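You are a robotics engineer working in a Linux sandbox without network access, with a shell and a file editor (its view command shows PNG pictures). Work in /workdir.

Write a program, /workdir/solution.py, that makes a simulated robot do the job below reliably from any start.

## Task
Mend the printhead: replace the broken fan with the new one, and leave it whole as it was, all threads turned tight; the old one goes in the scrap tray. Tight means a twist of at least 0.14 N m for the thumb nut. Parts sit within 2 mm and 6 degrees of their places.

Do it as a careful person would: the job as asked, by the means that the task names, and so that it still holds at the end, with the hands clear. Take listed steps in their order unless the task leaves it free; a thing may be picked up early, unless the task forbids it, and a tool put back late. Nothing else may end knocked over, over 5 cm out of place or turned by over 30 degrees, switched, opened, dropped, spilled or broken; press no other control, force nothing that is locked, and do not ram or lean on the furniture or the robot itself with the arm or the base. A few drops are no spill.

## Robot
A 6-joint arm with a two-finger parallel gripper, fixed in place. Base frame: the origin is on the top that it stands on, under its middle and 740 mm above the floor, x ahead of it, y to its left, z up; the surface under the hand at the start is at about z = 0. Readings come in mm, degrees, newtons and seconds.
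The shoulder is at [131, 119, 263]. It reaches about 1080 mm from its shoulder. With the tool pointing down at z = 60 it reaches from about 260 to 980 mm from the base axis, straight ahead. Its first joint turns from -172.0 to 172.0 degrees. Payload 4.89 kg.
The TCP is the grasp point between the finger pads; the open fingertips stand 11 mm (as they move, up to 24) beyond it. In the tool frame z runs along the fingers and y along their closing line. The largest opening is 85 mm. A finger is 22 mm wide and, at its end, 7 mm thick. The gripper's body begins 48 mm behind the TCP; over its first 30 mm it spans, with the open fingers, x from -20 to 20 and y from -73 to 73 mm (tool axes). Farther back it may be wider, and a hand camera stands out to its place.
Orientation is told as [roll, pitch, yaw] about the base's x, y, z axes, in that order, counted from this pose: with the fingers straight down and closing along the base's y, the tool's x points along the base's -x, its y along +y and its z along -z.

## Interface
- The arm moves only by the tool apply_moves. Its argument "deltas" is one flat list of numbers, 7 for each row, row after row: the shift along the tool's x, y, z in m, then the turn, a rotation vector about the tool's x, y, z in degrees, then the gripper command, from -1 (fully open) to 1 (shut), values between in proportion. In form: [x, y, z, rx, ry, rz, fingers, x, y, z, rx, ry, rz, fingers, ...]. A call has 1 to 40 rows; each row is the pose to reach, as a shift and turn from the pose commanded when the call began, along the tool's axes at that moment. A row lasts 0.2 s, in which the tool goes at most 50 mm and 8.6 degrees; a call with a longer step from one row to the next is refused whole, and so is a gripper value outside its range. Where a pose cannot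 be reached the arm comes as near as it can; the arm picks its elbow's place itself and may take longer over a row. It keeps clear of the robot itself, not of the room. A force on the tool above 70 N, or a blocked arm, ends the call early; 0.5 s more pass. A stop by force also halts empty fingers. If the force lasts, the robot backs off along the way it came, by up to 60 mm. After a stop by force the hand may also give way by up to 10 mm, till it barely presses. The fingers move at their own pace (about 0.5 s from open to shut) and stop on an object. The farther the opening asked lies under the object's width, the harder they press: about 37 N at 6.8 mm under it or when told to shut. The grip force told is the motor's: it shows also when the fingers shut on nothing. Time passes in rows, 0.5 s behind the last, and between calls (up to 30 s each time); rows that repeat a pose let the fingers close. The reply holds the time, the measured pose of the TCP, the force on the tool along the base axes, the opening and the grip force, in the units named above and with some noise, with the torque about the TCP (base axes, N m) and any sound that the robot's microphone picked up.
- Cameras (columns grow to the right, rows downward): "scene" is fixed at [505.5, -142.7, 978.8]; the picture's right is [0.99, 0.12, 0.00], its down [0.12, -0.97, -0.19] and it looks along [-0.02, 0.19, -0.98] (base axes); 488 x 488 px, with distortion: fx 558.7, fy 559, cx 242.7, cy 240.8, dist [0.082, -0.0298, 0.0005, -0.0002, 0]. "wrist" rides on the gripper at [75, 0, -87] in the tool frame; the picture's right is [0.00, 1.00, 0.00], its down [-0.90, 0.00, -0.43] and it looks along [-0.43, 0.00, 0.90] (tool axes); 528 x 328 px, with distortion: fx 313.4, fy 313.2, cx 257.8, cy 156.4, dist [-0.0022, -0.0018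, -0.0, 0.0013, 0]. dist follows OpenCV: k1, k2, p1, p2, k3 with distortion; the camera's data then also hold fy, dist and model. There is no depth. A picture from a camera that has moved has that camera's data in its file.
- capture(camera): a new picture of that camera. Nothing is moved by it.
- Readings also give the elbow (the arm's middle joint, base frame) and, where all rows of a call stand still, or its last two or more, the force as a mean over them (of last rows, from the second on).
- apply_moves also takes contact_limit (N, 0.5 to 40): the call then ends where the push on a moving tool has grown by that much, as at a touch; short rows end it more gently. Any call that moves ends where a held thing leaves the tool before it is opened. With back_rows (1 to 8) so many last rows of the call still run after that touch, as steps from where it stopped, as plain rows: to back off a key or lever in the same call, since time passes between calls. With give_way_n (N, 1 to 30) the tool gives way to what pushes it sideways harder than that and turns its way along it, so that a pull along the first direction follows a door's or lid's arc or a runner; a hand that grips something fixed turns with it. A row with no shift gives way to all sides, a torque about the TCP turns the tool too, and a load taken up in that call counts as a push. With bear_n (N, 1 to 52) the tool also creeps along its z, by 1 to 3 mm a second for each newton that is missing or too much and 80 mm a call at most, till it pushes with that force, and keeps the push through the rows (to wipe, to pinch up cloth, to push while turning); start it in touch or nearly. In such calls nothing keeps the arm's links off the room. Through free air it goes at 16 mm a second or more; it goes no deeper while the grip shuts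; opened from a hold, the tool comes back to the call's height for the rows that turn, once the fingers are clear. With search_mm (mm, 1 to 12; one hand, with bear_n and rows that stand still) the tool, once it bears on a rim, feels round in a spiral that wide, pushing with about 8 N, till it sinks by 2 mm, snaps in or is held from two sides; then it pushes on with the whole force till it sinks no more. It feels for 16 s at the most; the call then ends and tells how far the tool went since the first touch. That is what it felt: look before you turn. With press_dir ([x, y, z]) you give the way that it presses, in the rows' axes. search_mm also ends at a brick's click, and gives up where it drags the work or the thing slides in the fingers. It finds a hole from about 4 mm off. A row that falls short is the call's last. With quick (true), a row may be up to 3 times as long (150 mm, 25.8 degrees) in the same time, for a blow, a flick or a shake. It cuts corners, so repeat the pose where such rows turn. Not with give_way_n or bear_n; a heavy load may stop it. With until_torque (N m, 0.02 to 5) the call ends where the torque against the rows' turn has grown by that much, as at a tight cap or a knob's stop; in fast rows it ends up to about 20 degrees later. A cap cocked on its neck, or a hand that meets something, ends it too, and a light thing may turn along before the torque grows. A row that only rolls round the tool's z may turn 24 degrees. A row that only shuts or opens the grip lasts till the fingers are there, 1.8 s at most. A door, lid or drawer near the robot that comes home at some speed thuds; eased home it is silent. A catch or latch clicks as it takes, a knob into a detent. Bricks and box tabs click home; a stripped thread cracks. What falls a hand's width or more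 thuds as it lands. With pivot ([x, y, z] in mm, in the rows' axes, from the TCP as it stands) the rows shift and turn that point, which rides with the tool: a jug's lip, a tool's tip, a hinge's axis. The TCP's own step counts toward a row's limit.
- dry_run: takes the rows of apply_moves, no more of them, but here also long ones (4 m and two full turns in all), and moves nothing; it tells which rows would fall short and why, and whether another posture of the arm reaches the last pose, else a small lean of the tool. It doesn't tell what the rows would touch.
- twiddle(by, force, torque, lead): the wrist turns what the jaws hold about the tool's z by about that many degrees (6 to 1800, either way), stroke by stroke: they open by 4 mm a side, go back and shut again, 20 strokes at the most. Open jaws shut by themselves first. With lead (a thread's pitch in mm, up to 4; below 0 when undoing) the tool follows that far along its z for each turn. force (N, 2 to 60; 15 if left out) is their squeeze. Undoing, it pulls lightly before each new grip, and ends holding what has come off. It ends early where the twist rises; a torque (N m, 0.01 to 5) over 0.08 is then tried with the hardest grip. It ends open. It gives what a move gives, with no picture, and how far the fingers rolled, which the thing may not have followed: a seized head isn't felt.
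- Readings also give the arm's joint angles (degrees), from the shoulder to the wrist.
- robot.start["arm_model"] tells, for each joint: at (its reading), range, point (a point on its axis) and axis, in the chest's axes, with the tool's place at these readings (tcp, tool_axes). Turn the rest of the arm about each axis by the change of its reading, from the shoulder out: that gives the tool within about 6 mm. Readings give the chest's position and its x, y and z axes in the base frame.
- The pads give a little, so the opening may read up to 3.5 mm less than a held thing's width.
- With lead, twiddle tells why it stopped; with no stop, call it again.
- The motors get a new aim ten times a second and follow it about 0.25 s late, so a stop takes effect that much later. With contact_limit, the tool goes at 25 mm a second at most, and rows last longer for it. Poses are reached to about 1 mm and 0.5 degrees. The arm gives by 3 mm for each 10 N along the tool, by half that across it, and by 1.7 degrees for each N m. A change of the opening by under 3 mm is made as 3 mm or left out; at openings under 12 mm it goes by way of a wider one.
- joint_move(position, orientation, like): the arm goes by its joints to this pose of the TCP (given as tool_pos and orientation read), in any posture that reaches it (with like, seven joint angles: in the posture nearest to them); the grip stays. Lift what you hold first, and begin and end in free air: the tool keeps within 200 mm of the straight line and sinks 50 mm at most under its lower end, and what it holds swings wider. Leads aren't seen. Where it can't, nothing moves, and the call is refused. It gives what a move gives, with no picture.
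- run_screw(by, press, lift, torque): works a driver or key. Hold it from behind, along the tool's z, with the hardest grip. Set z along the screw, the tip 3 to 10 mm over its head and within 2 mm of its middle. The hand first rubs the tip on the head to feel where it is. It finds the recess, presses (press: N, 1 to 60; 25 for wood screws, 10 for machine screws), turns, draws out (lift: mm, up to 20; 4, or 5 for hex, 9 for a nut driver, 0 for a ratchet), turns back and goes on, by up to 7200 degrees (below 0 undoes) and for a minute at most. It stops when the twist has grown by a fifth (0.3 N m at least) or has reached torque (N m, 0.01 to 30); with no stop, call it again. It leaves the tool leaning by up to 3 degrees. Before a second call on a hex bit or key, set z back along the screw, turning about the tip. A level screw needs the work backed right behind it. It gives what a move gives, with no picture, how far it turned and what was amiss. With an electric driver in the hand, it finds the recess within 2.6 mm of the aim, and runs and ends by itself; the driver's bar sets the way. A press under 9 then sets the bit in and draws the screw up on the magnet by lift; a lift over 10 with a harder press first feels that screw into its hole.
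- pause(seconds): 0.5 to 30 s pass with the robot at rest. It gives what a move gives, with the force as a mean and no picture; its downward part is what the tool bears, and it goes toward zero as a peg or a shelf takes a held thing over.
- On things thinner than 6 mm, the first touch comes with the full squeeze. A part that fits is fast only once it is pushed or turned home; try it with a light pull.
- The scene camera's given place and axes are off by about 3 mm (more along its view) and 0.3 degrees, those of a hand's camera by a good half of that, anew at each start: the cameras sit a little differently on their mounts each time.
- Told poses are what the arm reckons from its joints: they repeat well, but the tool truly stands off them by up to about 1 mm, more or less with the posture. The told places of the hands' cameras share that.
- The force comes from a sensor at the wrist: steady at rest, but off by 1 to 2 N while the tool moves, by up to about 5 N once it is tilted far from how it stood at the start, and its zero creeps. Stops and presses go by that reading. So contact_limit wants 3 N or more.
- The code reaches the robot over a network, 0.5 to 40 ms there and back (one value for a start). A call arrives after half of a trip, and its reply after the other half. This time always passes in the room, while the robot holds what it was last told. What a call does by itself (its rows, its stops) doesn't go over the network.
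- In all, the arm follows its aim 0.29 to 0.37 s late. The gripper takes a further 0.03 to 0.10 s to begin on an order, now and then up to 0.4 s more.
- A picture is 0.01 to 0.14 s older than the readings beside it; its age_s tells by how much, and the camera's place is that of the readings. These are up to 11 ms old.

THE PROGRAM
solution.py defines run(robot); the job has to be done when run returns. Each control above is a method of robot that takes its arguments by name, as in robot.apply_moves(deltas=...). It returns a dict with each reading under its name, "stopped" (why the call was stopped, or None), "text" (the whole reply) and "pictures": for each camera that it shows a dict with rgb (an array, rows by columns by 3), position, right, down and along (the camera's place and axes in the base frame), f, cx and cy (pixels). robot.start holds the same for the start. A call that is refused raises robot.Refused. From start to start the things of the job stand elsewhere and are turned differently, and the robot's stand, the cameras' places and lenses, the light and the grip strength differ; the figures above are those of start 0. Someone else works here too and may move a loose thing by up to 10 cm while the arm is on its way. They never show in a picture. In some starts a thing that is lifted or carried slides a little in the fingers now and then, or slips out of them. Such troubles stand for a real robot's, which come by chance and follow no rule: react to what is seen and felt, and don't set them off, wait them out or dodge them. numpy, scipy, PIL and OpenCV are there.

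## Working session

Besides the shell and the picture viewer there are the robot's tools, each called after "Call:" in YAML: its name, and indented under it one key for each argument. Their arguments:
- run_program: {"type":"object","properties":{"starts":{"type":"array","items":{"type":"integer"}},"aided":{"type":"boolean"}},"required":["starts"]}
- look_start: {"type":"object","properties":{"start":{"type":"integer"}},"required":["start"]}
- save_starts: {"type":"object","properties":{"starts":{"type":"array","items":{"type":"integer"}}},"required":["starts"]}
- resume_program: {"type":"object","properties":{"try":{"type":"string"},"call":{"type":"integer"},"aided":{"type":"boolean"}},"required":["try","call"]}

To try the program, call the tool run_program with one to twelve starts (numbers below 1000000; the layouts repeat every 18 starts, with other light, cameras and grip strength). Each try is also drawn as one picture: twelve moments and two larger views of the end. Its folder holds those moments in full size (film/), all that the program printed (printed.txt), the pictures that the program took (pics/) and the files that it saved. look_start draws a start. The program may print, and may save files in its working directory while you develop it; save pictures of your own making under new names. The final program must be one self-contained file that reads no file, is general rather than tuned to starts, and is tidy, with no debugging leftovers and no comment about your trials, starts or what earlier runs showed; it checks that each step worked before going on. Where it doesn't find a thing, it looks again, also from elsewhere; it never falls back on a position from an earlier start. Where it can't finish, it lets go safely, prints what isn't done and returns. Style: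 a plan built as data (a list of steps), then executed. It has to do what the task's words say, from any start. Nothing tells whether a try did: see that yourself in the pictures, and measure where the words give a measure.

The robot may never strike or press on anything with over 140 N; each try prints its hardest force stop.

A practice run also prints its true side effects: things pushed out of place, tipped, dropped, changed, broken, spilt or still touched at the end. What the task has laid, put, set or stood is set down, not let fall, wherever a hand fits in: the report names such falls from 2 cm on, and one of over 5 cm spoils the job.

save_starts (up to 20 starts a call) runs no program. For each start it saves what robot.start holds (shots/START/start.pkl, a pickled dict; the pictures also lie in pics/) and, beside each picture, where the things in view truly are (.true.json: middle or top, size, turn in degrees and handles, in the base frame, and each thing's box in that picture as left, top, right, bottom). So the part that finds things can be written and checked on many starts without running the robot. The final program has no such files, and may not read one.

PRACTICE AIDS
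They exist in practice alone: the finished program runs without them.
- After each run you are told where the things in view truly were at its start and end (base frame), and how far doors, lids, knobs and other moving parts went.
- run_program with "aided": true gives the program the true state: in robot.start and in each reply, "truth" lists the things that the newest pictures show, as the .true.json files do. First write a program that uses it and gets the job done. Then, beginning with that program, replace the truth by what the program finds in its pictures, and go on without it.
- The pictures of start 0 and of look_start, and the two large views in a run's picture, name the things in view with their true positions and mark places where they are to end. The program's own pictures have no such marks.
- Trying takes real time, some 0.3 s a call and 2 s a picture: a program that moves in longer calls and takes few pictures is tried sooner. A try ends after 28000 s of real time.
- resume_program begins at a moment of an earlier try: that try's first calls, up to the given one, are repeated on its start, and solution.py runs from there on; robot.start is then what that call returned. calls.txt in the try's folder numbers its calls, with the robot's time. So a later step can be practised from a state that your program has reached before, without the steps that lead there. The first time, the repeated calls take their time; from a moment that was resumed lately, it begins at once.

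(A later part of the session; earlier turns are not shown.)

```bash
cd /workdir; sed -n 322,378p dev/job.py; cat dev/arm.py; cat dev/grasp.py
```

```text
    def free_spot(self, radius, opening, *stances):
        """The first stance, turned and shifted to bare bench nearby where all the stances have room."""
        arm, bench = self.arm, self.bench
        terrain = bench.terrain(self.held)
        places = grid(span(320, 10), span(320, 10)) + bench.head[:2, 3]
        bare = bench.bare.at(places) - radius
        room = np.minimum(bare + 25, terrain.distances(terrain.values < bench.level + 1).at(places) - radius)
        reach = np.linalg.norm(places - arm.pillar, axis=1)
        leaning = max(map(tilt_of, stances)) > 20
        costs = np.linalg.norm(places - arm.at[:2], axis=1) / 60 + 5 * np.maximum(0, 1 - room / (65 if leaning else 28))
        costs += 50 * ((bare < 6) | (room < 8) | (reach < NEAREST) | (reach > FARTHEST - 15))
        costs += np.maximum(0, np.linalg.norm(places - bench.head[:2, 3], axis=1) + radius - 200) / 20
        for mishap in self.mishaps:
            costs += 10 * (np.linalg.norm(places - mishap[:2, 3], axis=1) < 50)
        ranked = np.argsort(costs)[:1200:5 if leaning else 1]
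        nearest = list(itertools.islice((k for k in ranked if self.within_reach(places[k])), 70))
        if not nearest:
            self.reach.clear()
            raise Setback("no free place is within reach")
        turns = span(165, 15)[1::2]
        frames = np.array([pose((*places[k], bench.level), yaw_of(arm.hand) + turn) for k in nearest for turn in turns])
        columns = [frames @ stance for stance in stances]
        costs = np.add.outer(costs[nearest], np.abs(turns) / 150).ravel()
        costs += sum(crowding(terrain, hands, opening) for hands in columns)
        best = self.best_hand(costs, *columns)
        note("spot", columns[0][best][:3, 3], float(costs[best]))
        return columns[0][best]

    def stance(self):
        """The hand's pose over the origin with the held part standing there, as nearly upright as may be."""
        ways = ways_to_lay(self.held, self.in_hand, self.arm.load)
        lowest = min(kind(self.held).shape.foot(self.in_hand), -finger_reach(self.arm.load))
        return ways[0][1] if ways else pose((0, 0, -lowest))

    def lower_onto(self, hand):
        """Lowers the held part till it touches; True if that is at about the height of this pose."""
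        return not self.arm.move(lifted(hand, -12), pace=1.6, guard=4) and self.arm.at[2] - hand[2, 3] < 7

    def let_go(self, play=PLAY):
        """Opens the fingers, draws them back and sees that the part stays where it was put."""
        arm, name = self.arm, self.held
        self.bench.remember(name, arm.hand @ self.in_hand)
        self.held = None
        arm.open_to(arm.load + play)
        arm.move(arm.hand @ pose((0, 0, 40)), pace=10, rest=2)
        return self.bench.confirm(name)

    def lay_aside(self):
        """Sets the held part down on bare bench, where it can well be taken up again."""
        for _ in range(4):
            stance = self.stance()
            part = stance @ self.in_hand
            radius = np.linalg.norm(apply(part, kind(self.held).shape.corners)[:, :2], axis=1).max()
            _, hands, costs = grasps_at(self.held, righted(self.held, part), 0)
            next_grasp = hands[np.argmin(costs - 0.3 * hands[:, :3, 1] @ stance[:3, 1])]
            hand = self.free_spot(radius, self.arm.load + PLAY, stance, next_grasp)
            self.travel(lifted(hand, 10))
from find import *
#--
# ---------------------------------------------------------------- the arm
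# The hand's frame sits at the TCP with z up the fingers and y along their closing line;
# the wrist camera is on its -x side.

TO_TOOL = np.array([-1.0, 1.0, -1.0])
FULL_OPENING = 85.0
WRIST_RANGE = 155.0


class Setback(Exception):
    """A step went wrong in a way that a fresh look and a new attempt may mend."""


class Bump(Setback):
    """The hand ran into something."""


def finger_reach(opening):
    """How far the fingertips stand beyond the TCP."""
    return float(np.interp(opening, (0, 22, 30, 50, 60, 72, 85), (24, 24.3, 23.8, 21.4, 19.2, 15.9, 11.1)))


def finger_lumps(opening):
    """The corners of both fingers with their links."""
    tip, half = -finger_reach(opening), opening / 2
    slices = ((12, (0, 9), tip - 1), (12, (0, 17), tip + 12), (14, (0, 24), tip + 30), (20, (0, 36), 48))
    return [np.array([(sx * x, side * (half + y), z) for x, ys, z in slices for y in ys for sx in (1, -1)])
            for side in (1, -1)]


def hand_points(opening):
    """Points all over the fingers, the gripper's body, the camera and the wrist."""
    tip, half = -finger_reach(opening), opening / 2
    finger = (((0, 7.5), 0), ((0, 10), 7), ((0, 14), 14), ((0, 9, 18), 22), ((0, 10, 21), 30), ((0, 12, 26), 39))
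    slices = [(span(11, 5.5), half + np.array(ys), [tip + z]) for ys, z in finger]
    slices += [(span(18, 12), half + np.array((0, 11, 22, 32)), [tip + 48]),
               (span(20, 10), np.linspace(0, 73, 7), (50, 70)),
               (span(42, 14), (0, 20, 42), (82, 120, 170)),
               (np.linspace(-100, -55, 4), (0, 12, 24), (68, 105))]
    points = np.vstack([grid(*axes) for axes in slices])
    return np.vstack([points, points * (1, -1, 1), ring(60, 215), ring(140, 235)])


def lean(hands):
    """Degrees by which hands lean away from the camera's side, and along their closing line."""
    up = hands[..., 2, :3]
    return np.degrees(np.arctan2(-up[..., 0], up[..., 2])), np.degrees(np.arcsin(np.clip(up[..., 1], -1, 1)))


def upright_enough(hands):
    pitch, roll = lean(hands)
    return (pitch > -43) & (pitch < 56) & (np.abs(roll) < 47)


class Arm:
    """Moves, always reckoned from the measured pose."""

    def __init__(self, robot):
        self.robot = robot
        self.fingers = -1.0
        self.load = None
        self._read(robot.start)
        self.eye = apply(inv(self.hand), robot.start["pictures"]["wrist"]["position"])
        self.pillar = np.add(robot.start["arm_model"]["point"][0], robot.start["chest position"])[:2]
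        x, y = self.hand[:2, 3] - self.pillar
        self.side_offset = math.hypot(x, y) * math.sin(math.atan2(y, x) - math.radians(self.joints[0]))
        self.wrist_zero = wrap(self.joints[6] - self.joints[0] + yaw_of(self.hand))

    def _read(self, reply):
        roll, pitch, yaw = reply["orientation"]
        self.hand = pose(reply["tool_pos"], yaw, pitch, roll)
        self.opening = reply["grip_width"]
        self.force = np.array(reply["ft_force"], float)
        self.joints = reply["joint angles"]
        self.stopped = reply["stopped"] or ""
        if self.load is not None and (self.opening < self.load - 6 or "left the tool" in self.stopped):
            self.load = None
            raise Setback("the part slipped out of the fingers")

    @property
    def at(self):
        return self.hand[:3, 3].copy()

    def heading(self, xyz):
        """The hand's yaw at this place with the wrist in the middle of its range."""
        x, y = np.asarray(xyz)[:2] - self.pillar
        swing = math.asin(min(1.0, max(-1.0, self.side_offset / max(1.0, math.hypot(x, y)))))
        return math.degrees(math.atan2(y, x) - swing) + self.wrist_zero

    def wrist(self, goal):
        return wrap(self.heading(goal[:3, 3]) - yaw_of(goal))

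    def way(self, goal, pace, start=None):
        """Poses on the straight way to a goal, one for each row; the wrist turns within its range."""
        start = self.hand if start is None else start
        wrist = self.joints[6] + wrap(self.wrist(start) - self.joints[6]) if start is self.hand else self.wrist(start)
        turn = self.heading(goal[:3, 3]) - self.wrist(goal) - self.heading(start[:3, 3]) + wrist
        turn += wrap(yaw_of(goal) - yaw_of(start) - turn)
        tip = as_vector(inv(pose(yaw=turn) @ start) @ goal)[3:]
        shift = goal[:3, 3] - start[:3, 3]
        count = max(1, math.ceil(max(np.linalg.norm(shift) / pace, (abs(turn) + np.linalg.norm(tip)) / 8)))
        shares = np.arange(1, count + 1) / count
        poses = np.array([pose(yaw=share * turn) @ start @ nudge(np.r_[0, 0, 0, share * tip]) for share in shares])
        poses[:, :3, 3] = start[:3, 3] + np.outer(shares, shift)
        return poses

    def _rows(self, poses):
        """The rows for some poses; their turns count on past half a turn."""
        rows, turn = [], np.zeros(3)
        for m in poses:
            shift, short = np.split(as_vector(inv(self.hand) @ m), 2)
            turn = min(short, short - 360 * unit(short), key=lambda option: np.linalg.norm(option - turn))
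            rows += [*(shift * TO_TOOL / 1000), *(turn * TO_TOOL), self.fingers]
        return [float(number) for number in rows]

    def swing(self, goal):
        """Poses that swing the hand about the robot's pillar till it bears as the goal does."""
        angle, axis = wrap(self.heading(goal[:3, 3]) - self.heading(self.at)), pose((*self.pillar, 0))
        angles = np.linspace(0, angle, math.ceil(abs(angle) / 2) + 1)[1:]
        return [axis @ pose(yaw=part) @ inv(axis) @ self.hand for part in angles]

    def can_follow(self, way, *further):
        """Whether the arm gets along a way and on to some further poses."""
        stages = [*way[::len(way) // 25 + 1], way[-1], *further]
        return "would fall short" not in self.robot.dry_run(deltas=self._rows(stages))

    def follow(self, poses, rest=0, guard=None):
        """Runs through poses. With a guard (N) it stops at a touch and returns False."""
        poses = list(poses) + [poses[-1]] * rest
        limits = {"contact_limit": guard} if guard else {}
        while poses:
            turned = np.cumsum([angle_between(a, b) for a, b in zip([self.hand] + poses, poses[:40])])
            count = int((turned < 170).sum())
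            batch, poses = poses[:count], poses[count:]
            reply = self.robot.apply_moves(deltas=self._rows(batch), **limits)
            self._read(reply)
            if self.stopped and guard:
                return False
            if self.stopped:
                raise Bump("the hand met something on its way")
            miss = as_vector(inv(self.hand) @ batch[-1])
            if "out of reach" in reply["text"] and (np.linalg.norm(miss[:3]) > 6 or np.linalg.norm(miss[3:]) > 4):
                raise Setback("the arm fell short of a pose")
        return True

    def move(self, goal, pace=35.0, rest=0, guard=None):
        return self.follow(self.way(goal, pace), rest, guard)

    def settle(self, goal, within=0.45):
        """Takes out what is left of the error at a pose nearby."""
        for _ in range(4):
            x, y, z = (inv(self.hand) @ goal)[:3, 3]
            if math.hypot(x, y) < within and abs(z) < 2 * within and angle_between(self.hand, goal) < 1.5 * within:
                break
            self.move(goal, pace=10, rest=1)

    def rise(self, dz, pace=35.0, rest=0, guard=None):
        return self.move(lifted(self.hand, dz), pace, rest, guard)

    def open_to(self, opening):
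        self.load = None
        self.fingers = 1 - 2 * opening / FULL_OPENING
        if abs(self.opening - opening) > 1.5:
            self.follow([self.hand], rest=1)

    def grip(self, width):
        """Shuts the fingers; True if they hold something of this width."""
        self.fingers = 1.0
        self.follow([self.hand], rest=2)
        self.load = width if -3.5 < self.opening - width < 2.2 else None
        return self.load is not None

    def twiddle(self, degrees, lead, torque):
        """Turns a nut for a while; True if it ends holding the nut."""
        self.load = None
        reply = self.robot.twiddle(by=degrees, lead=math.copysign(lead, degrees), force=15, torque=torque)
        self._read(reply)
        holding = reply["finger_force"] > 5 and self.opening > 12
        self.load = self.opening if holding else None
        self.fingers = 1.0 if holding else 1 - 2 * max(self.opening, 32) / FULL_OPENING
        return holding
from bench import *
#--
# ---------------------------------------------------------------- grasps

# hand: its pose in the part's frame; square: whether it comes straight down on the part's top;
# cost: for a small patch under the pads and for the regrasps that are needed after it.
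Grasp = namedtuple("Grasp", "hand width square cost")
REGRASP_COST = 7.0
PLAY = 14.0


def rests(name):
    """The directions of a part's frame that may point down as it is laid, with the regrasps then left."""
    shape = kind(name).shape
    sides = [(-1, 0, 0)] if shape is DUCT else ring(1, count=72 if shape is NUT else 4)
    return [(np.array(down, float), left) for down, left in
            [((0, 0, -1), 0), ((0, 0, 1), 0 if shape is GUARD else 2)] + [(side, 1) for side in sides]]


def ways_to_lay(name, in_hand, width):
    """Hand poses over the origin that stand the held part on the level, each with its cost, the best first."""
    points, ways = hand_points(width), []
    for down, left in rests(name):
        x, y, z = -in_hand[:3, :3] @ down
        if abs(y) < 0.1 and z > 0.5:
            hand = pose(roll=math.degrees(math.asin(y))) @ pose(pitch=-math.degrees(math.atan2(x, z)))
            part = hand @ in_hand
            hand = pose((-part[0, 3], -part[1, 3], -kind(name).shape.foot(part))) @ hand
            poke = max(0.0, 0.3 - apply(hand, points)[:, 2].min())
            if upright_enough(hand) and poke < 6:
                ways.append((REGRASP_COST * left + 0.8 * poke + tilt_of(hand) / 60 + 20 * abs(y), hand))
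    return sorted(ways, key=lambda way: way[0])


def side_grips(own):
    """Grasps on a part's sides at all slants; the less of the pads bears, the more they cost."""
    is_nut, reach = own.shape is NUT, finger_reach(own.width)
    side = grid([0], [0], span(5, 0.5)) if is_nut else grid(span(25, 1), [0], span(own.height / 2, 0.5))
    deepest = 5.5 if is_nut else own.height / 2 - 2.4
    turns = range(0, own.period, 180 if own.shape is DUCT else 90)
    bites = deepest - np.arange(0, 12, 2)
    for turn, pitch, bite, aside in grid(turns, range(-180, 180, 10), bites, span(5 * is_nut, 5)):
        hand = pose(pitch=pitch) @ pose((aside, 0, reach - bite))
        x, _, z = apply(inv(hand), side).T
        bearing = ((np.abs(x) <= 11 - 1.5 * is_nut) & (z >= -reach)).mean() / (1 if is_nut else 0.44)
        if bearing > 0.3:
            yield Grasp(own.middle @ pose(yaw=turn) @ hand, own.width, pitch == aside == 0 and bite > deepest - 3,
                        3 * max(0, 1 - bearing) + abs(aside) / 10)


def face_grips(own):
    """Grasps on a plate's faces."""
    for spin, turn in grid(range(0, own.period, 10), (90, 270)):
        hand = pose(yaw=spin, pitch=90) @ pose((0, 0, finger_reach(own.height) + 10), turn)
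        yield Grasp(hand, own.height, False, REGRASP_COST)


@functools.cache
def grasps(name):
    """All grasps of a part, each with the cost of what is then left to do."""
    own, found = kind(name), []
    for grasp in itertools.chain(side_grips(own), () if own.shape is NUT else face_grips(own)):
        ways = ways_to_lay(name, inv(grasp.hand), grasp.width)
        cost = grasp.cost + (0 if grasp.square else REGRASP_COST + (ways[0][0] if ways else 4 * REGRASP_COST))
        found += [grasp._replace(hand=pose(yaw=turn) @ grasp.hand, cost=cost) for turn in range(0, 360, own.period)]
    return found


def grasps_at(name, m, level):
    """The grasps of a part at this pose over a bench at this level, their hand poses and their costs."""
    every = grasps(name)
    hands = m @ np.array([grasp.hand for grasp in every])
    options, hands = list(itertools.compress(every, upright_enough(hands))), hands[upright_enough(hands)]
    costs = np.array([grasp.cost + tilt_of(hand) / 60 for grasp, hand in zip(options, hands)])
    for width in {grasp.width for grasp in options}:
        some = np.array([grasp.width == width for grasp in options])
        costs[some] += 10 * np.maximum(0, level + 0.9 - apply(hands[some], hand_points(width))[..., 2].min(1))
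    return options, hands, costs
```

```bash
cd /workdir; cat dev/find.py; cat dev/rp.py; cat dev/wrap.py
```

```text
from shapes import *
#--
# ---------------------------------------------------------------- colours

class Look(View):
    """A picture with masks of its colours, judged against the bench, its commonest plain grey."""

    def __init__(self, picture, mount=np.eye(4), hidden=()):
        super().__init__(picture, mount)
        soft = cv2.GaussianBlur(self.rgb, (0, 0), 1.3) + 8
        level = np.log(soft)
        steep = np.sqrt(sum((cv2.Sobel(level, cv2.CV_32F, *axis, ksize=3) / 8) ** 2
                            for axis in ((1, 0), (0, 1))).max(2))
        grey = soft.mean(2)
        dull = (steep < 0.02) & (np.ptp(soft, axis=2) < 0.38 * grey) & (grey > 65) & (grey < 205)
        bench = np.median(soft[dull] if dull.sum() > 500 else soft.reshape(-1, 3), axis=0)
        r, g, b = np.moveaxis((self.smooth + 8) / bench, 2, 0)
        light = (r + g + b) / 3
        tint = (np.maximum(np.maximum(r, g), b) - np.minimum(np.minimum(r, g), b)) / light
        self.clear = self._blotted(np.ones(grey.shape, np.uint8), hidden)
        masks = {
            "brass": (b < 0.68 * g) & (r > 1.05 * g) & (r < 1.9 * g),
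            "teal": (g > 1.4 * r) & (b > 0.76 * g) & (b < 1.15 * g),
            "green": (g > 1.3 * r) & (b < 0.74 * g) & (g > 0.3),
            "red": (r > 1.9 * g) & (r > 1.9 * b),
            "white": (light > min(1.4, 235 / bench.mean())) & (tint < 0.35),
            "black": (light < 0.5) & (tint < 0.45),
            "tan": (r > 1.1 * b) & (r < 1.6 * b) & (r < 1.25 * g) & (g > b) & (light < 1.45),
            "bench": (light > 0.55) & (light < 1.4) & (tint < 0.16) & (steep < 0.035),
        }
        self.masks = {colour: mask * self.clear for colour, mask in masks.items()}
        self.masks["paper"] = self._paper()

    def _blotted(self, mask, lumps):
        for lump in lumps:
            cv2.fillConvexPoly(mask, cv2.convexHull(self.project(lump).astype(np.int32)), 0)
        return mask

    def behind(self, lumps):
        """The same look without what these convex lumps hide."""
        look = copy.copy(self)
        look.clear = self._blotted(self.clear.copy(), lumps)
        return look

    def _paper(self):
        """Where large white sheets are, with all that is drawn on them."""
        white = opened(closed(self.masks["white"], 2), 2)
        paper = np.zeros_like(white)
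        for contour in cv2.findContours(white, cv2.RETR_EXTERNAL, cv2.CHAIN_APPROX_SIMPLE)[0]:
            hull = cv2.convexHull(contour)
            corners = self.on_level(hull[:, 0].astype(float), 100.0)[:, :2]
            if cv2.contourArea(corners.astype(np.float32)) > 6000:
                cv2.fillConvexPoly(paper, hull, 1)
        return paper

    def shows(self, uv, margin=2):
        return self.inside(uv, margin) & (sample(self.clear, uv) > 0)

    def share(self, colour, points):
        """Which part of these points of the base frame shows this colour."""
        uv = self.project(points)
        uv = uv[self.shows(uv)]
        return float(sample(self.masks[colour], uv).mean()) if len(uv) else 0.0

    def body(self, own):
        """Where things of this kind's colour are, with their labels and holes filled in."""
        mask = self.masks[own.colour]
        if own.label:
            _, patches, stats, _ = cv2.connectedComponentsWithStats(self.masks[own.label])
            large = stats[:, cv2.CC_STAT_AREA] * (self.eye[2] / self.focal[0]) ** 2 > 2500
            mask = (mask | self.masks[own.label]) & ~cv2.dilate(large[patches] * self.masks[own.label], disc(2))
        return ndimage.binary_fill_holes(opened(closed(mask, 1), 1)).astype(np.uint8)

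    def blobs(self, mask, z, least, most):
        """Middles, on level z, of the patches of a mask whose area (mm2) is in this range."""
        _, _, stats, middles = cv2.connectedComponentsWithStats(mask)
        found = []
        for pixels, uv in zip(stats[1:, cv2.CC_STAT_AREA], middles[1:]):
            if pixels < 8:
                continue
            here, right, below = self.on_level(uv + [(0, 0), (1, 0), (0, 1)], z)
            if least < pixels * abs(np.cross(right - here, below - here)[2]) < most:
                found.append(here)
        return found


def guess_heads(look):
    """Rough poses of what looks like the whole printhead, the likeliest first."""
    nuts = look.blobs(closed(look.masks["brass"], 1), 96, 120, 1300)
    top, around = grid(span(24, 4), span(24, 4), [84.0]), ring(95, 20, 60)
    ranked = []
    for a in nuts:
        for b in nuts:
            gap = np.linalg.norm(a - b)
            if not 46 < gap < 68:
                continue
            head = pose((*(a + b)[:2] / 2, 0), math.degrees(math.atan2(*(a - b)[1::-1])) - 45)
            white = look.share("white", apply(head, top))
            paper = max(look.share(colour, apply(head, around)) for colour in ("paper", "white"))
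            score = min(white, 0.4) + 0.6 * spout_share(look, head) - 2 * paper - abs(gap - 56.6) / 40
            if white > 0.15 and score > 0:
                ranked.append((score, head))
    return [head for _, head in sorted(ranked, key=lambda entry: -entry[0])]


def spout_share(look, head):
    return look.share("teal", apply(head, grid([30, 34, 38], span(12, 4), [71.0])))


# ---------------------------------------------------------------- fitting shapes to pictures

def in_picture(look, edges, m, frame):
    """Pixels of edges at pose m (or at many), and the outward unit normals there."""
    to_camera = inv(frame) @ m
    sight = edges.points - inv(to_camera)[..., None, :3, 3]
    across = np.cross(edges.along, sight)
    across *= np.sign((across * edges.out).sum(-1, keepdims=True))
    normals = unit(across @ np.swapaxes(to_camera[..., :2, :3], -1, -2))
    return look.project(apply(m, edges.points), frame), normals


def find_edges(look, uv, normals, reach):
    """For each pixel the likeliest edge along its normal: how far off it lies, and a weight."""
    steps = span(reach + 1, 0.5)
    across = np.column_stack([normals[:, 1], -normals[:, 0]])
    line = uv[:, None] + steps[:, None] * normals[:, None]
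    profile = sum(sample(look.smooth, line + k * across[:, None]) for k in (-0.8, 0, 0.8)) / 3
    slope = np.sqrt(((profile[:, 2:] - profile[:, :-2]) ** 2).mean(2))
    before, here, after = slope[:, :-2], slope[:, 1:-1], slope[:, 2:]
    steps = steps[2:-2]
    merit = np.where((here >= before) & (here > after), np.sqrt(here) * np.exp(-(steps / reach) ** 2), 0)
    best = (np.arange(len(uv)), merit.argmax(1))
    bend = np.minimum(before[best] - 2 * here[best] + after[best], -1e-6)
    offset = steps[best[1]] + np.clip(0.25 * (before[best] - after[best]) / bend, -0.5, 0.5)
    return offset, here[best] ** 2 / (here[best] ** 2 + 3.5 ** 2) * (merit[best] > 0)


def fit_edges(looks, shape, place, spread, reaches, start=0.0):
    """Least squares of a shape's edges against pictures.

    `place(x)` gives the shape's pose and a correction of the camera for the unknowns x, whose
    prior is zero with the given spread. Each sort of edge may also seem a little wider or
    narrower, as blur and glare make it. Returns x and the share of edge points that fit.
    """
    count, sorts = len(spread), BAR + 1
    prior = np.r_[np.asarray(spread, float) ** -2, np.full(sorts, 0.15 ** -2)]
    x, share = np.zeros(count) + start, 0.0
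    for reach in reaches:
        m, mount = place(x)
        varied = [place(x + 0.01 * step) for step in np.eye(count)]
        rows, offsets, weights = [], [], []
        for look in looks:
            edges, bounding = shape.seen_from(apply(inv(m), look.eye))
            uv, normals = in_picture(look, edges, m, look.frame @ mount)
            moved = [look.project(apply(other, edges.points), look.frame @ shift) for other, shift in varied]
            slopes = np.column_stack([((p - uv) * normals).sum(1) / 0.01 for p in moved])
            offset, weight = find_edges(look, uv, normals, reach)
            shown = look.shows(uv, reach + 3)
            rows.append(np.hstack([slopes, np.eye(sorts)[np.where(bounding, ROUND, edges.sort)]])[shown])
            offsets.append(offset[shown])
            weights.append(weight[shown])
        matrix, offsets, weights = map(np.concatenate, (rows, offsets, weights))
        change = np.zeros(len(prior))
        for scale in (reach, reach / 2, reach / 4, reach / 4):
            trust = weights / (1 + ((offsets - matrix @ change) / scale) ** 2) ** 2 / 0.5 ** 2
            pull = matrix.T @ (trust * offsets)
            pull[:count] -= prior[:count] * x
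            change = np.linalg.solve(matrix.T @ (trust[:, None] * matrix) + np.diag(prior), pull)
        x = x + change[:count]
        fitting = np.minimum(1, 1.5 * weights) * (np.abs(offsets - matrix @ change) < 0.8)
        share = float(fitting.sum() / max(len(fitting), 50 * len(looks)))
    return x, share


def calibrate(looks, head):
    """The camera's true seat on its mount, and the head's pose, from looks all round the head."""
    shape, fits = head_top(), []
    for shift in sorted(grid(span(9, 3), span(9, 3), span(6, 6)), key=np.linalg.norm):
        fits.append(fit_edges(looks, shape, lambda x: (head @ nudge(x[:6]), nudge(x[6:])),
                              (5, 5, 0.05, 0.1, 0.1, 5, 3, 3, 3, 0.3, 0.3, 0.3), (6, 5, 4, 3, 2, 2, 1.5, 1.5),
                              np.r_[np.zeros(6), shift, np.zeros(3)]))
        if fits[-1][1] > 0.78:
            break
    x, share = max(fits, key=lambda fit: fit[1])
    return inv(looks[0].told) @ looks[0].frame @ nudge(x[6:]), head @ nudge(x[:6]), share


def colour_merit(looks, own, m):
    """How well (0 to 1) the colours agree with a thing at pose m: its body, and the side its label is on."""
    bodies, labels = [], []
    for look in looks:
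        eye = apply(inv(m), look.eye)
        edges, bounding = own.shape.seen_from(eye)
        bodies.append(look.share(own.colour, apply(m, (edges.points - 1.8 * edges.out)[bounding])))
        face = unit(eye)[2]
        if own.label and abs(face) > 0.3:
            label = look.share(own.label, apply(m, ring(4.5, math.copysign(own.height / 2, face))))
            labels.append(label if face > 0 else 1 - label)
    return min(1.0, 0.3 + 1.4 * np.mean(bodies)) * min(1.0, 0.4 + 0.8 * np.mean(labels or [1.0]))


def refine(looks, own, guess, spread, axes=np.eye(4)):
    """The pose near a guess at which a thing fits the pictures, and its merit (0 to 1)."""
    x, share = fit_edges(looks, own.shape, lambda x: (nudged(guess, x, axes), np.eye(4)), spread, (4, 3, 2, 2, 1.5))
    m = nudged(guess, x, axes)
    return m, share * colour_merit(looks, own, m)


class Rater:
    """Rates many poses of a thing at once, by blurred edges and by where its colour ends."""

    def __init__(self, looks, own, near, blur):
        self.looks, self.fields = looks, []
        self.edges = pick(own.shape.edges, slice(None, None, 3))
        for look in looks:
            pixels = max(0.7, blur / look.mm_per_px(near))
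            soft = cv2.GaussianBlur(look.rgb, (0, 0), 1.0)
            gx, gy = (cv2.Sobel(soft, cv2.CV_32F, *axis, ksize=3) / 8 for axis in ((1, 0), (0, 1)))
            strength = (gx * gx + gy * gy).mean(2, keepdims=True)
            lie = np.dstack([(gx * gx - gy * gy).mean(2), (2 * gx * gy).mean(2)])
            lie /= np.sqrt(strength * (strength + 100) + 1e-6)
            body = look.body(own).astype(np.float32)
            ends = np.dstack([cv2.Sobel(body, cv2.CV_32F, *axis, ksize=3) / -8 for axis in ((1, 0), (0, 1))])
            field = np.dstack([lie, 3 * ends]) * cv2.erode(look.clear, disc(1))[..., None]
            self.fields.append(pixels * cv2.GaussianBlur(field, (0, 0), pixels))

    def __call__(self, poses):
        if len(poses) > 1500:
            return np.concatenate([self(some) for some in np.array_split(poses, len(poses) // 1000 + 1)])
        total = 0
        for look, field in zip(self.looks, self.fields):
            seen, bounding = facing(self.edges, unit(apply(inv(poses), look.eye[None]) - self.edges.points))
            uv, normals = in_picture(look, self.edges, poses, look.frame)
            (a, b, c, d), (x, y) = np.moveaxis(sample(field, uv), 2, 0), np.moveaxis(normals, 2, 0)
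            total += ((a * (x * x - y * y) + b * 2 * x * y) * seen).sum(1) / (seen.sum(1) + 5)
            total += ((c * x + d * y) * bounding).sum(1) / (bounding.sum(1) + 5)
        return total


def best_fit(looks, own, seeds, spread, axes=np.eye(4), tries=3, blur=1.0):
    """The best fitting pose, and its merit, from many seeds that each may be off by the spread."""
    chance = np.random.default_rng(0)
    near = seeds[:, :3, 3].mean(0)
    rate = Rater(looks, own, near, blur)
    chosen = []
    for m in seeds[np.argsort(-rate(seeds))[:600]]:
        if len(chosen) < 3 * tries and all(np.abs(m[:3, 3] - other[:3, 3]).max() > 5 or m[:3, 2] @ other[:3, 2] < 0.9
                                           or abs(m[:3, 0] @ other[:3, 0]) < 0.9 for other in chosen):
            chosen.append(m)
    for scale in (0.7, 0.5, 0.35, 0.25, 0.15):
        if scale == 0.35 and blur > 1:
            rate = Rater(looks, own, near, 1.0)
        noise = np.vstack([np.zeros(6), chance.normal(size=(60, 6)) * spread * scale])
        swarms = np.array([nudged(m, noise, axes) for m in chosen])
        scores = rate(swarms.reshape(-1, 4, 4)).reshape(len(chosen), -1)
        chosen = swarms[np.arange(len(chosen)), scores.argmax(1)]
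    best = chosen[np.argsort(-scores.max(1))[:tries]]
    return max((refine(looks, own, m, spread, axes) for m in best), key=lambda fit: fit[1])


def fit_any_way(looks, own, near, ground):
    """The pose, and its merit, of a thing that lies in any attitude within about 45 mm of a point."""
    level = ground.values.min()
    places = grid(near[0] + span(45, 3), near[1] + span(45, 3), level + np.arange(6.0, 112, 3))
    borne = (places[:, 2] > ground.at(places)) & (places[:, 2] < ground.at(places, 24) + 0.6 * own.width)
    density = np.where(borne, 1.0, 0.3)
    for look in looks:
        sigma = 0.3 * own.width / look.mm_per_px(near)
        body = np.where(look.clear, look.body(own), 0.3).astype(np.float32)
        density = density * (0.1 + sample(cv2.GaussianBlur(body, (0, 0), sigma), look.project(places)))
    middle = places[density.argmax()]
    chance = np.random.default_rng(0)
    count = {15: 1500, 90: 5000}.get(own.period, 8000)
    seeds = nudge(np.column_stack([middle + chance.normal(size=(count, 3)) * own.width / np.array([14, 14, 9]),
                                   Rotation.random(count, 0).as_rotvec(degrees=True)]))
    flat = np.array([pose(yaw=yaw) @ side for yaw in range(0, own.period, 6) for side in (np.eye(4), FLIP)])
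    seeds[:count // 3, :3, :3] = flat[chance.integers(len(flat), size=count // 3), :3, :3]
    corners = apply(seeds[::2], own.shape.corners)
    seeds[::2, 2, 3] -= (corners[..., 2] - ground.at(corners)).min(1)
    seeds[:, 2, 3] += np.maximum(0, level - own.shape.foot(seeds))
    m, _ = best_fit(looks, own, seeds, (4, 4, 4, 10, 10, 10), tries=5, blur=own.width / 20)
    if own.shape is NUT:
        attitudes = [pose(yaw=yaw, pitch=pitch) for pitch in (0, 42, 90, 180)
                     for yaw in range(0, 360, 30 if pitch % 180 else 360)]
        twins = [m] + [pose((m @ own.middle)[:3, 3]) @ attitude @ inv(own.middle) for attitude in attitudes]
    else:
        yaws = (0, 90) if own.shape is GUARD else (0,)
        twins = [m @ pose(yaw=yaw) @ side for yaw in yaws for side in (np.eye(4), FLIP)]

    def likelihood(fit):
        corners = apply(fit[0], own.shape.corners)
        depth = ground.at(corners) - corners[:, 2]
        sunk = corners[:, 2].min() < level - 2.5 or np.mean((depth > 2.5) & (depth < 9)) > 0.2
        return fit[1] * (0.7 if sunk else 1)

    return max((refine(looks, own, twin, (3, 3, 3, 6, 6, 6)) for twin in twins), key=likelihood)
import sys,json,glob,pickle; sys.path.insert(0,'/workdir/dev')
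from mont import *
from job import *
import builtins
builtins.note=lambda *a:None
np.set_printoptions(precision=2,suppress=True,linewidth=200)
def load(run):
    """pictures by capture number (1..), the record and the states"""
    d=f'/workdir/runs/{run}'; fs=sorted(glob.glob(d+'/pics/*.png'),key=lambda f:int(f.split('/')[-1].split('_')[0]))[2:]
    rec,state=pickle.load(open(d+'/rec.pkl','rb'))
    return fs,rec,state
def pic(f):
    j=json.load(open(f[:-4]+'.json')); j['rgb']=cv2.imread(f)[...,::-1].copy(); return j
def calls(rec): return [i for i,r in enumerate(rec) if r[0]=='capture']
def look(fs,rec,n,mount=np.eye(4)):
    r=rec[calls(rec)[n-1]]
    p=pic(fs[n-1])
    if r[1]['camera']!='wrist': return Look(p)
    T=r[2].get('truth'); r=[x[2] for x in rec[:calls(rec)[n-1]] if 'orientation' in x[2]][-1]; ro,pi,ya=r['orientation']; h=pose(r['tool_pos'],ya,pi,ro)
    L=Look(p,mount,[apply(h,l) for l in finger_lumps(r['grip_width'])]); L.hand=h; L.truth=T; return L
def overlay(L,own,m,col=(255,0,255),im=None):
    im=L.rgb.astype(np.uint8).copy() if im is None else im
    e,_=own.shape.seen_from(apply(inv(m),L.eye))
    for u,v in L.project(apply(m,e.points)): 
        if 0<=u<im.shape[1]-1 and 0<=v<im.shape[0]-1: im[int(round(v)),int(round(u))]=col
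    return im
def cut(L,im,c,half,S=260,gamma=0.7):
    uv=L.project(np.array([c],float))[0]; h=half/L.mm_per_px(c); s=S/(2*h)
    im=cv2.warpAffine(im.astype(np.uint8),np.array([[s,0,S/2-s*uv[0]],[0,s,S/2-s*uv[1]]]),(S,S),flags=cv2.INTER_CUBIC)
    return (255*(im/255.)**gamma).astype(np.uint8)
def paint(L,*cols):
    pal=[(255,0,0),(0,255,0),(0,0,255),(255,255,0)]; im=L.rgb.copy()*0.6
    for c,p in zip(cols,pal): im[L.masks[c]>0]=p
    return im.astype(np.uint8)


# ======== practice only
import pickle as _pk, time as _time, traceback as _tb
np.set_printoptions(precision=2, suppress=True, linewidth=200)
_LOG = open("trace.txt", "w"); _REC = []; _STATE = {}; _STOP = False; _DROP = 0; _JOB = []; _RNG = []; _SEEN = []
_N = {"nut": "thumb nut", "guard": "fan guard", "duct": "fan duct", "old fan": "broken fan", "new fan": "new fan", "tray": "scrap tray"}
def _fmt(a):
    if isinstance(a, tuple) and len(a) == 2 and (a[0] is None or getattr(a[0], "shape", 0) == (4, 4)):
        return "None" if a[0] is None else f"{a[0][:3,3]} yaw {yaw_of(a[0]):.1f} tilt {tilt_of(a[0]):.1f} merit {a[1]:.2f}"
    return f"{a:.2f}" if isinstance(a, float) else str(a)
def note(*a):
    extra = ""
    if len(a) > 1 and _REC and "truth" in _REC[-1][2]:
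        nm = _N.get("nut" if a[1].startswith("nut") else a[1]) if isinstance(a[1], str) else ("thumb nut" if a[0] == "nut on stud" else None)
        extra = " TRUE " + str([(x["centre"], x["yaw"], x["tilt"]) for x in _REC[-1][2]["truth"] if x["name"] == nm and "centre" in x]) if nm else ""
    _LOG.write("   # " + " ".join(_fmt(x) for x in a) + extra + "\n"); _LOG.flush()
_print = print
def print(*a):
    (_print(a[0][:110]) if (not a[0].startswith("done") or "inspect" in a[0]) and _SEEN.count(a[0]) < 2 else None); _SEEN.append(a[0]); _LOG.write("== " + " ".join(map(str, a)) + "\n"); _LOG.flush()
class _Spy:
    def __init__(s, r): s.r = r; s.start = r.start; s.Refused = r.Refused; s.pics = 0
    def __getattr__(s, name):
        def call(**kw):
            job = _JOB[0] if _JOB else None
            if (_DROP and name == "apply_moves" and job and job.held and job.arm.load and len(kw["deltas"]) >= 35 and kw["deltas"][6] == 1
                    and np.abs(np.reshape(kw["deltas"], (-1, 7))[-1, :3]).max() > 0.03 and _RNG[0].random() < _DROP):
                rows = np.reshape(kw["deltas"], (-1, 7)); k = _RNG[0].integers(1, len(rows) - 1); rows = rows[:k + 3].copy()
                rows[k:, 6] = 1 - 2 * min(85, job.arm.load + 8) / 85; rows[k + 1:, :6] = rows[k + 1, :6]
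                r = s.r.apply_moves(deltas=[float(x) for x in rows.ravel()]); _REC.append(("inject", {}, {}))
                _LOG.write(f"{len(_REC)} INJECT drop of {job.held} at {r['tool_pos']}\n"); None
                r = dict(r, stopped="a held thing left the tool")
                _REC.pop()
            else:
                r = getattr(s.r, name)(**kw)
            k = {a: (len(b) // 7 if a == "deltas" else b) for a, b in kw.items()}
            _REC.append((name, kw, {a: b for a, b in r.items() if a != "pictures"}))
            if name == "capture":
                s.pics += 1; _LOG.write(f"{len(_REC)} capture {kw['camera']} pic {s.pics}\n")
            elif name == "dry_run":
                if "would" in r["text"]: _LOG.write(f"{len(_REC)} dry {r['text'][:140]}\n")
            elif "tool_pos" in r:
                ex = {a: b for a, b in r.items() if a in ("fingers rolled", "strokes") or "sound" in a or "heard" in a}
                _LOG.write(f"{len(_REC)} {name[:5]} {list(k.values())} t{r['t']} {r['tool_pos']} {r['orientation']} F{r['ft_force']} Tz{r['wrist_torque'][2]} w{r['grip_width']} f{r['finger_force']} j7 {r['joint angles'][6]} {ex or ''} {(r['stopped'] or '')[:75]}\n")
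            return r
        return call
_run = run; _attempt = attempt
def attempt(job, title, step, arguments):
    b = job.bench; _JOB[:] = [job]
    _STATE[title] = dict(call=len(_REC), mount=b.mount, head=b.head, where=dict(b.where), lost=set(b.lost), clearness=dict(b.clearness))
    if title == "undo the first nut":
        t = b.terrain(); im = np.dstack([np.clip(b.bare.values * 4, 0, 160), np.clip(b.bare.values * 4, 0, 160), np.where(t.values > b.level + 1, np.clip(t.values + 60, 0, 255), 0)]).astype(np.uint8)
        cv2.imwrite("map.png", im[::-1, ::-1])
        if _STOP: raise SystemExit
    def logged(job, *a):
        try: return step(job, *a)
        except (Setback, Missing): raise
        except Exception: _LOG.write(_tb.format_exc()); _print("EXCEPTION"); raise
    return _attempt(job, title, logged, arguments)
def run(robot):
    t = _time.time(); _RNG.append(np.random.default_rng(int(robot.start["pictures"]["wrist"]["rgb"].sum())))
    try: _run(_Spy(robot))
    except SystemExit: pass
    except Exception: _LOG.write(_tb.format_exc()); raise
    finally:
        _LOG.write(f"wall {_time.time() - t:.0f}\n"); _LOG.flush(); _pk.dump((_REC, _STATE), open("rec.pkl", "wb"))
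```

```bash
cd /workdir; sed -n 296,322p dev/job.py; grep -n "take the duct off" runs/030_start62/trace.txt | head; awk '/done: take the duct off/{f=1} f' runs/030_start62/trace.txt | cut -c1-230 | head -70
```

```text
    def hold(self, name, in_hand):
        """Notes what has just been gripped; its height is known, its place across is seen."""
        self.held, self.in_hand, self.gripped = name, in_hand, in_hand
        self.bench.clearness.pop(name, None)
        seen = self.see_held((1.5, 1.5, 0.3))
        self.gripped = self.in_hand
        return seen

    def see_held(self, give=(0.4, 0.4, 2.5)):
        """Learns from a new picture how far the part has slid in the fingers; True if the picture showed it."""
        expected = self.gripped if kind(self.held).shape is NUT else self.in_hand
        m = self.bench.fit_held(self.held, self.arm.hand @ expected, give)
        if m is not None:
            self.in_hand = inv(self.arm.hand) @ m
        return m is not None

    def fetch(self, name):
        """Takes a part squarely from above, turning it upright on the bench first if need be."""
        for _ in range(5):
            if self.pick_up(name):
                return
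            self.lay_aside()
        raise Setback(f"the {name} does not get upright")

    # -- setting down

    def free_spot(self, radius, opening, *stances):
178:== done: take the duct off
== done: take the duct off
   # grasp old fan [ 0.   0.  16.3  0.   0.   0. ] 50 0.42 1.19 TRUE [([510.0, 80.0, 54.0], 0.0, 0)]
218 apply [2] t530.4 [569.4, -50.2, 62.8] [0.6, 0.0, 0.1] F[0.4, 0.7, 1.4] Tz0.01 w64.0 f0.1 j7 -21.2  
220 apply [12] t533.5 [509.6, 79.5, 135.5] [0.2, 0.2, 0.0] F[0.4, 0.2, 1.2] Tz-0.02 w64.0 f0.0 j7 -7.2  
221 apply [5, 6] t535.3 [509.3, 79.4, 120.8] [-0.3, 0.2, 0.0] F[0.5, 0.5, 1.6] Tz0.0 w64.0 f0.0 j7 -6.9  
222 capture wrist pic 36
   # confirm old fan [509.37  79.69  54.  ] yaw -0.1 tilt 0.2 merit 0.85 TRUE [([510.0, 80.0, 54.0], 0.0, 0)]
223 apply [13, 7] t538.8 [509.6, 80.3, 70.8] [0.2, -0.1, 0.0] F[0.5, 0.3, 1.2] Tz0.03 w64.0 f0.0 j7 -7.1  
224 apply [2] t539.9 [509.6, 79.4, 70.6] [0.2, -0.1, 0.0] F[0.3, 0.2, 1.4] Tz0.02 w64.0 f0.0 j7 -7.2  
225 apply [3] t541.5 [509.6, 79.8, 70.8] [0.0, -0.2, 0.0] F[0.3, 0.8, 1.6] Tz-0.01 w49.9 f32.6 j7 -7.0  
226 capture wrist pic 37
   # held old fan [508.91  79.61  53.85] yaw 0.0 tilt 0.2 merit 0.80 [ -0.75  -0.19 -16.95  -0.02   0.01   0.02] TRUE [([510.0, 79.0, 54.0], 0.0, 0)]
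227 apply [13, 14] t545.0 [509.4, 79.9, 118.1] [0.0, -0.1, 0.0] F[-0.1, 1.0, 0.8] Tz-0.01 w49.9 f32.8 j7 -7.0  
230 apply [32] t552.3 [771.4, 83.5, 63.0] [0.0, -0.2, 0.0] F[0.1, 0.4, 1.0] Tz0.0 w49.9 f32.8 j7 -4.1  
231 capture wrist pic 38
   # held old fan [770.3   83.87  44.06] yaw 0.2 tilt 25.0 merit 0.34 [ -1.16   0.37 -18.94   0.38 -24.83   0.21] TRUE [([764.0, 83.0, 29.0], 0.0, 54)]
232 capture wrist pic 39
   # confirm tray [769.44  85.13  14.33] yaw -0.1 tilt 0.1 merit 0.89 TRUE [([770.0, 85.0, 15.0], 0.0, 0)]
233 apply [1] t553.7 [770.4, 85.2, 63.1] [0.0, 0.2, -0.6] F[0.7, 0.0, 3.2] Tz-0.01 w49.9 f32.7 j7 -3.3  
234 apply [7, 5] t554.7 [770.3, 85.2, 63.0] [0.0, 0.4, -0.6] F[-0.2, 0.3, 2.4] Tz0.0 w49.9 f32.9 j7 -3.3  stopped in row 2: the force on the tool changed by as much as was asked; th
== put the broken fan in the scrap tray: something is in the way in the tray
   # spot [670.4   49.91  24.12] 1.78
246 apply [16] t559.2 [670.8, 50.0, 61.2] [0.1, -0.3, -0.5] F[2.5, 1.5, 6.3] Tz0.0 w49.9 f32.9 j7 -7.5  
247 apply [8, 6] t560.3 [670.6, 49.9, 60.3] [0.1, 0.0, -0.5] F[0.3, 0.5, 1.3] Tz0.0 w49.9 f32.7 j7 -7.5  stopped in row 3: the force on the tool changed by as much as was asked; th
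248 apply [1] t561.2 [670.3, 50.0, 75.3] [0.1, -0.1, -0.5] F[0.1, 0.3, 0.4] Tz-0.01 w49.9 f32.3 j7 -7.5  
== put the broken fan in the scrap tray: the hand met something on its way down
   # spot [670.4   -0.09  24.12] 1.47
254 apply [11] t564.5 [670.4, -0.1, 60.4] [-0.3, -0.1, -0.4] F[-0.2, 0.9, 0.8] Tz0.01 w49.9 f32.6 j7 -12.1  
255 apply [8, 6] t565.5 [670.6, -0.2, 59.4] [-0.3, -0.1, -0.5] F[0.0, 0.9, 0.8] Tz-0.01 w49.9 f32.5 j7 -12.1  stopped in row 3: the force on the tool changed by as much as was asked; th
256 apply [1] t566.5 [670.7, -0.2, 74.7] [-0.3, -0.1, -0.5] F[0.0, 0.4, 0.9] Tz-0.02 w49.9 f32.8 j7 -12.1  
== put the broken fan in the scrap tray: the hand met something on its way down
   # spot [620.4   29.91  24.12] 3.02
261 apply [11] t569.7 [620.3, 29.7, 61.3] [0.2, -0.1, -0.5] F[0.5, 0.3, 2.1] Tz0.0 w49.9 f32.6 j7 -10.4  
262 apply [8, 6] t570.7 [620.3, 29.6, 58.7] [0.2, -0.1, -0.5] F[0.5, 0.2, 1.4] Tz0.0 w49.9 f32.3 j7 -10.4  stopped in row 3: the force on the tool changed by as much as was asked; th
263 apply [1] t571.7 [620.2, 29.7, 73.8] [0.2, -0.1, -0.5] F[0.4, 0.5, 0.8] Tz-0.01 w49.9 f32.3 j7 -10.4  
== put the broken fan in the scrap tray: the hand met something on its way down
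   # spot [470.39 -80.49  24.12] 3.49
266 apply [24] t577.4 [470.6, -80.1, 61.2] [-0.1, 0.1, -30.5] F[0.4, 0.9, 2.4] Tz0.0 w49.9 f32.7 j7 0.8  
267 apply [8, 6] t578.4 [470.9, -80.3, 60.6] [-0.1, 0.1, -30.5] F[1.0, 0.5, 2.0] Tz-0.01 w49.9 f32.8 j7 0.8  stopped in row 2: the force on the tool changed by as much as was asked; th
268 apply [1] t579.3 [470.1, -80.3, 75.8] [-0.1, 0.1, -30.5] F[-0.2, 0.4, 0.8] Tz-0.01 w49.9 f32.6 j7 0.8  
== put the broken fan in the scrap tray: the hand met something on its way down
270 dry would fall short: row 13, 14 (row 13: the arm would meet the robot's body; short by 8.0 mm and 1.0 degrees; another posture of the arm reach
271 dry would fall short: row 16, 17 (row 16: the arm would meet the robot's body; short by 8.0 mm and 1.0 degrees; another posture of the arm reach
272 dry would fall short: row 13, 14 (row 13: the arm would meet the robot's body; short by 8.0 mm and 1.0 degrees; another posture of the arm reach
273 dry would fall short: row 23, 24 (row 23: the arm would meet the robot's body; short by 8.0 mm and 1.0 degrees; another posture of the arm reach
   # spot [420.39 -60.49  24.12] 0.92
277 INJECT drop of old fan at [420.6, -60.8, 59.1]
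277 apply [11] t582.9 [420.6, -60.8, 59.1] [0.1, 0.1, -30.5] F[0.5, 0.5, 1.4] Tz0.02 w58.9 f0.1 j7 -0.5  a held thing left the tool
== put the broken fan in the scrap tray: the part slipped out of the fingers
278 apply [2] t584.2 [420.6, -60.8, 59.1] [0.1, 0.1, -30.5] F[0.2, 0.6, 1.4] Tz0.01 w84.6 f0.0 j7 -0.5  
281 apply [23] t589.6 [419.3, -60.3, 230.5] [-0.1, 0.2, 89.0] F[0.3, 0.3, 1.0] Tz-0.01 w84.6 f0.0 j7 -120.0  
282 capture wrist pic 40
285 apply [21] t594.8 [419.6, -60.3, 229.5] [0.1, 0.0, -31.0] F[-0.1, 0.4, 1.4] Tz0.01 w84.6 f0.1 j7 -0.2  
286 capture wrist pic 41
289 apply [21] t600.0 [420.2, -60.4, 230.0] [-0.1, 0.0, -151.0] F[0.2, 0.6, 1.4] Tz0.0 w84.6 f0.0 j7 120.0  
290 capture wrist pic 42
293 apply [8] t602.6 [425.6, -69.6, 134.2] [-0.2, -0.1, -151.9] F[0.4, 0.5, 1.8] Tz0.01 w84.6 f0.1 j7 120.0  
294 capture wrist pic 43
297 apply [21] t607.8 [426.1, -69.2, 134.9] [-0.1, -0.1, -31.7] F[0.4, 0.4, 1.4] Tz-0.01 w84.6 f0.0 j7 0.0  
298 capture wrist pic 44
301 apply [21] t613.0 [426.2, -69.0, 134.4] [0.1, -0.1, 88.1] F[0.2, 1.0, 1.2] Tz-0.02 w84.6 f0.2 j7 -119.9  
302 capture wrist pic 45
   # identify old fan [427.84 -64.05  28.42] yaw 147.0 tilt 29.3 merit 0.92 TRUE [([428.0, -64.0, 29.0], -34.0, 30)]
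305 apply [18] t619.3 [768.1, 86.3, 231.1] [0.1, 0.3, 116.3] F[0.3, 0.4, 0.6] Tz0.01 w84.6 f0.1 j7 -120.1  
306 capture wrist pic 46
309 apply [21] t624.5 [769.6, 85.4, 229.6] [0.0, -0.1, -3.9] F[0.2, 0.6, 0.8] Tz0.0 w84.6 f0.1 j7 -0.1  
310 capture wrist pic 47
313 apply [21] t629.6 [769.7, 85.3, 229.8] [0.0, 0.2, -124.2] F[-0.1, 0.5, 1.0] Tz0.0 w84.6 f0.0 j7 120.1  
314 capture wrist pic 48
317 apply [16] t633.8 [490.5, -77.3, 199.4] [0.0, 0.2, -147.7] F[0.5, 0.7, 1.3] Tz0.0 w84.6 f0.0 j7 119.6  
```

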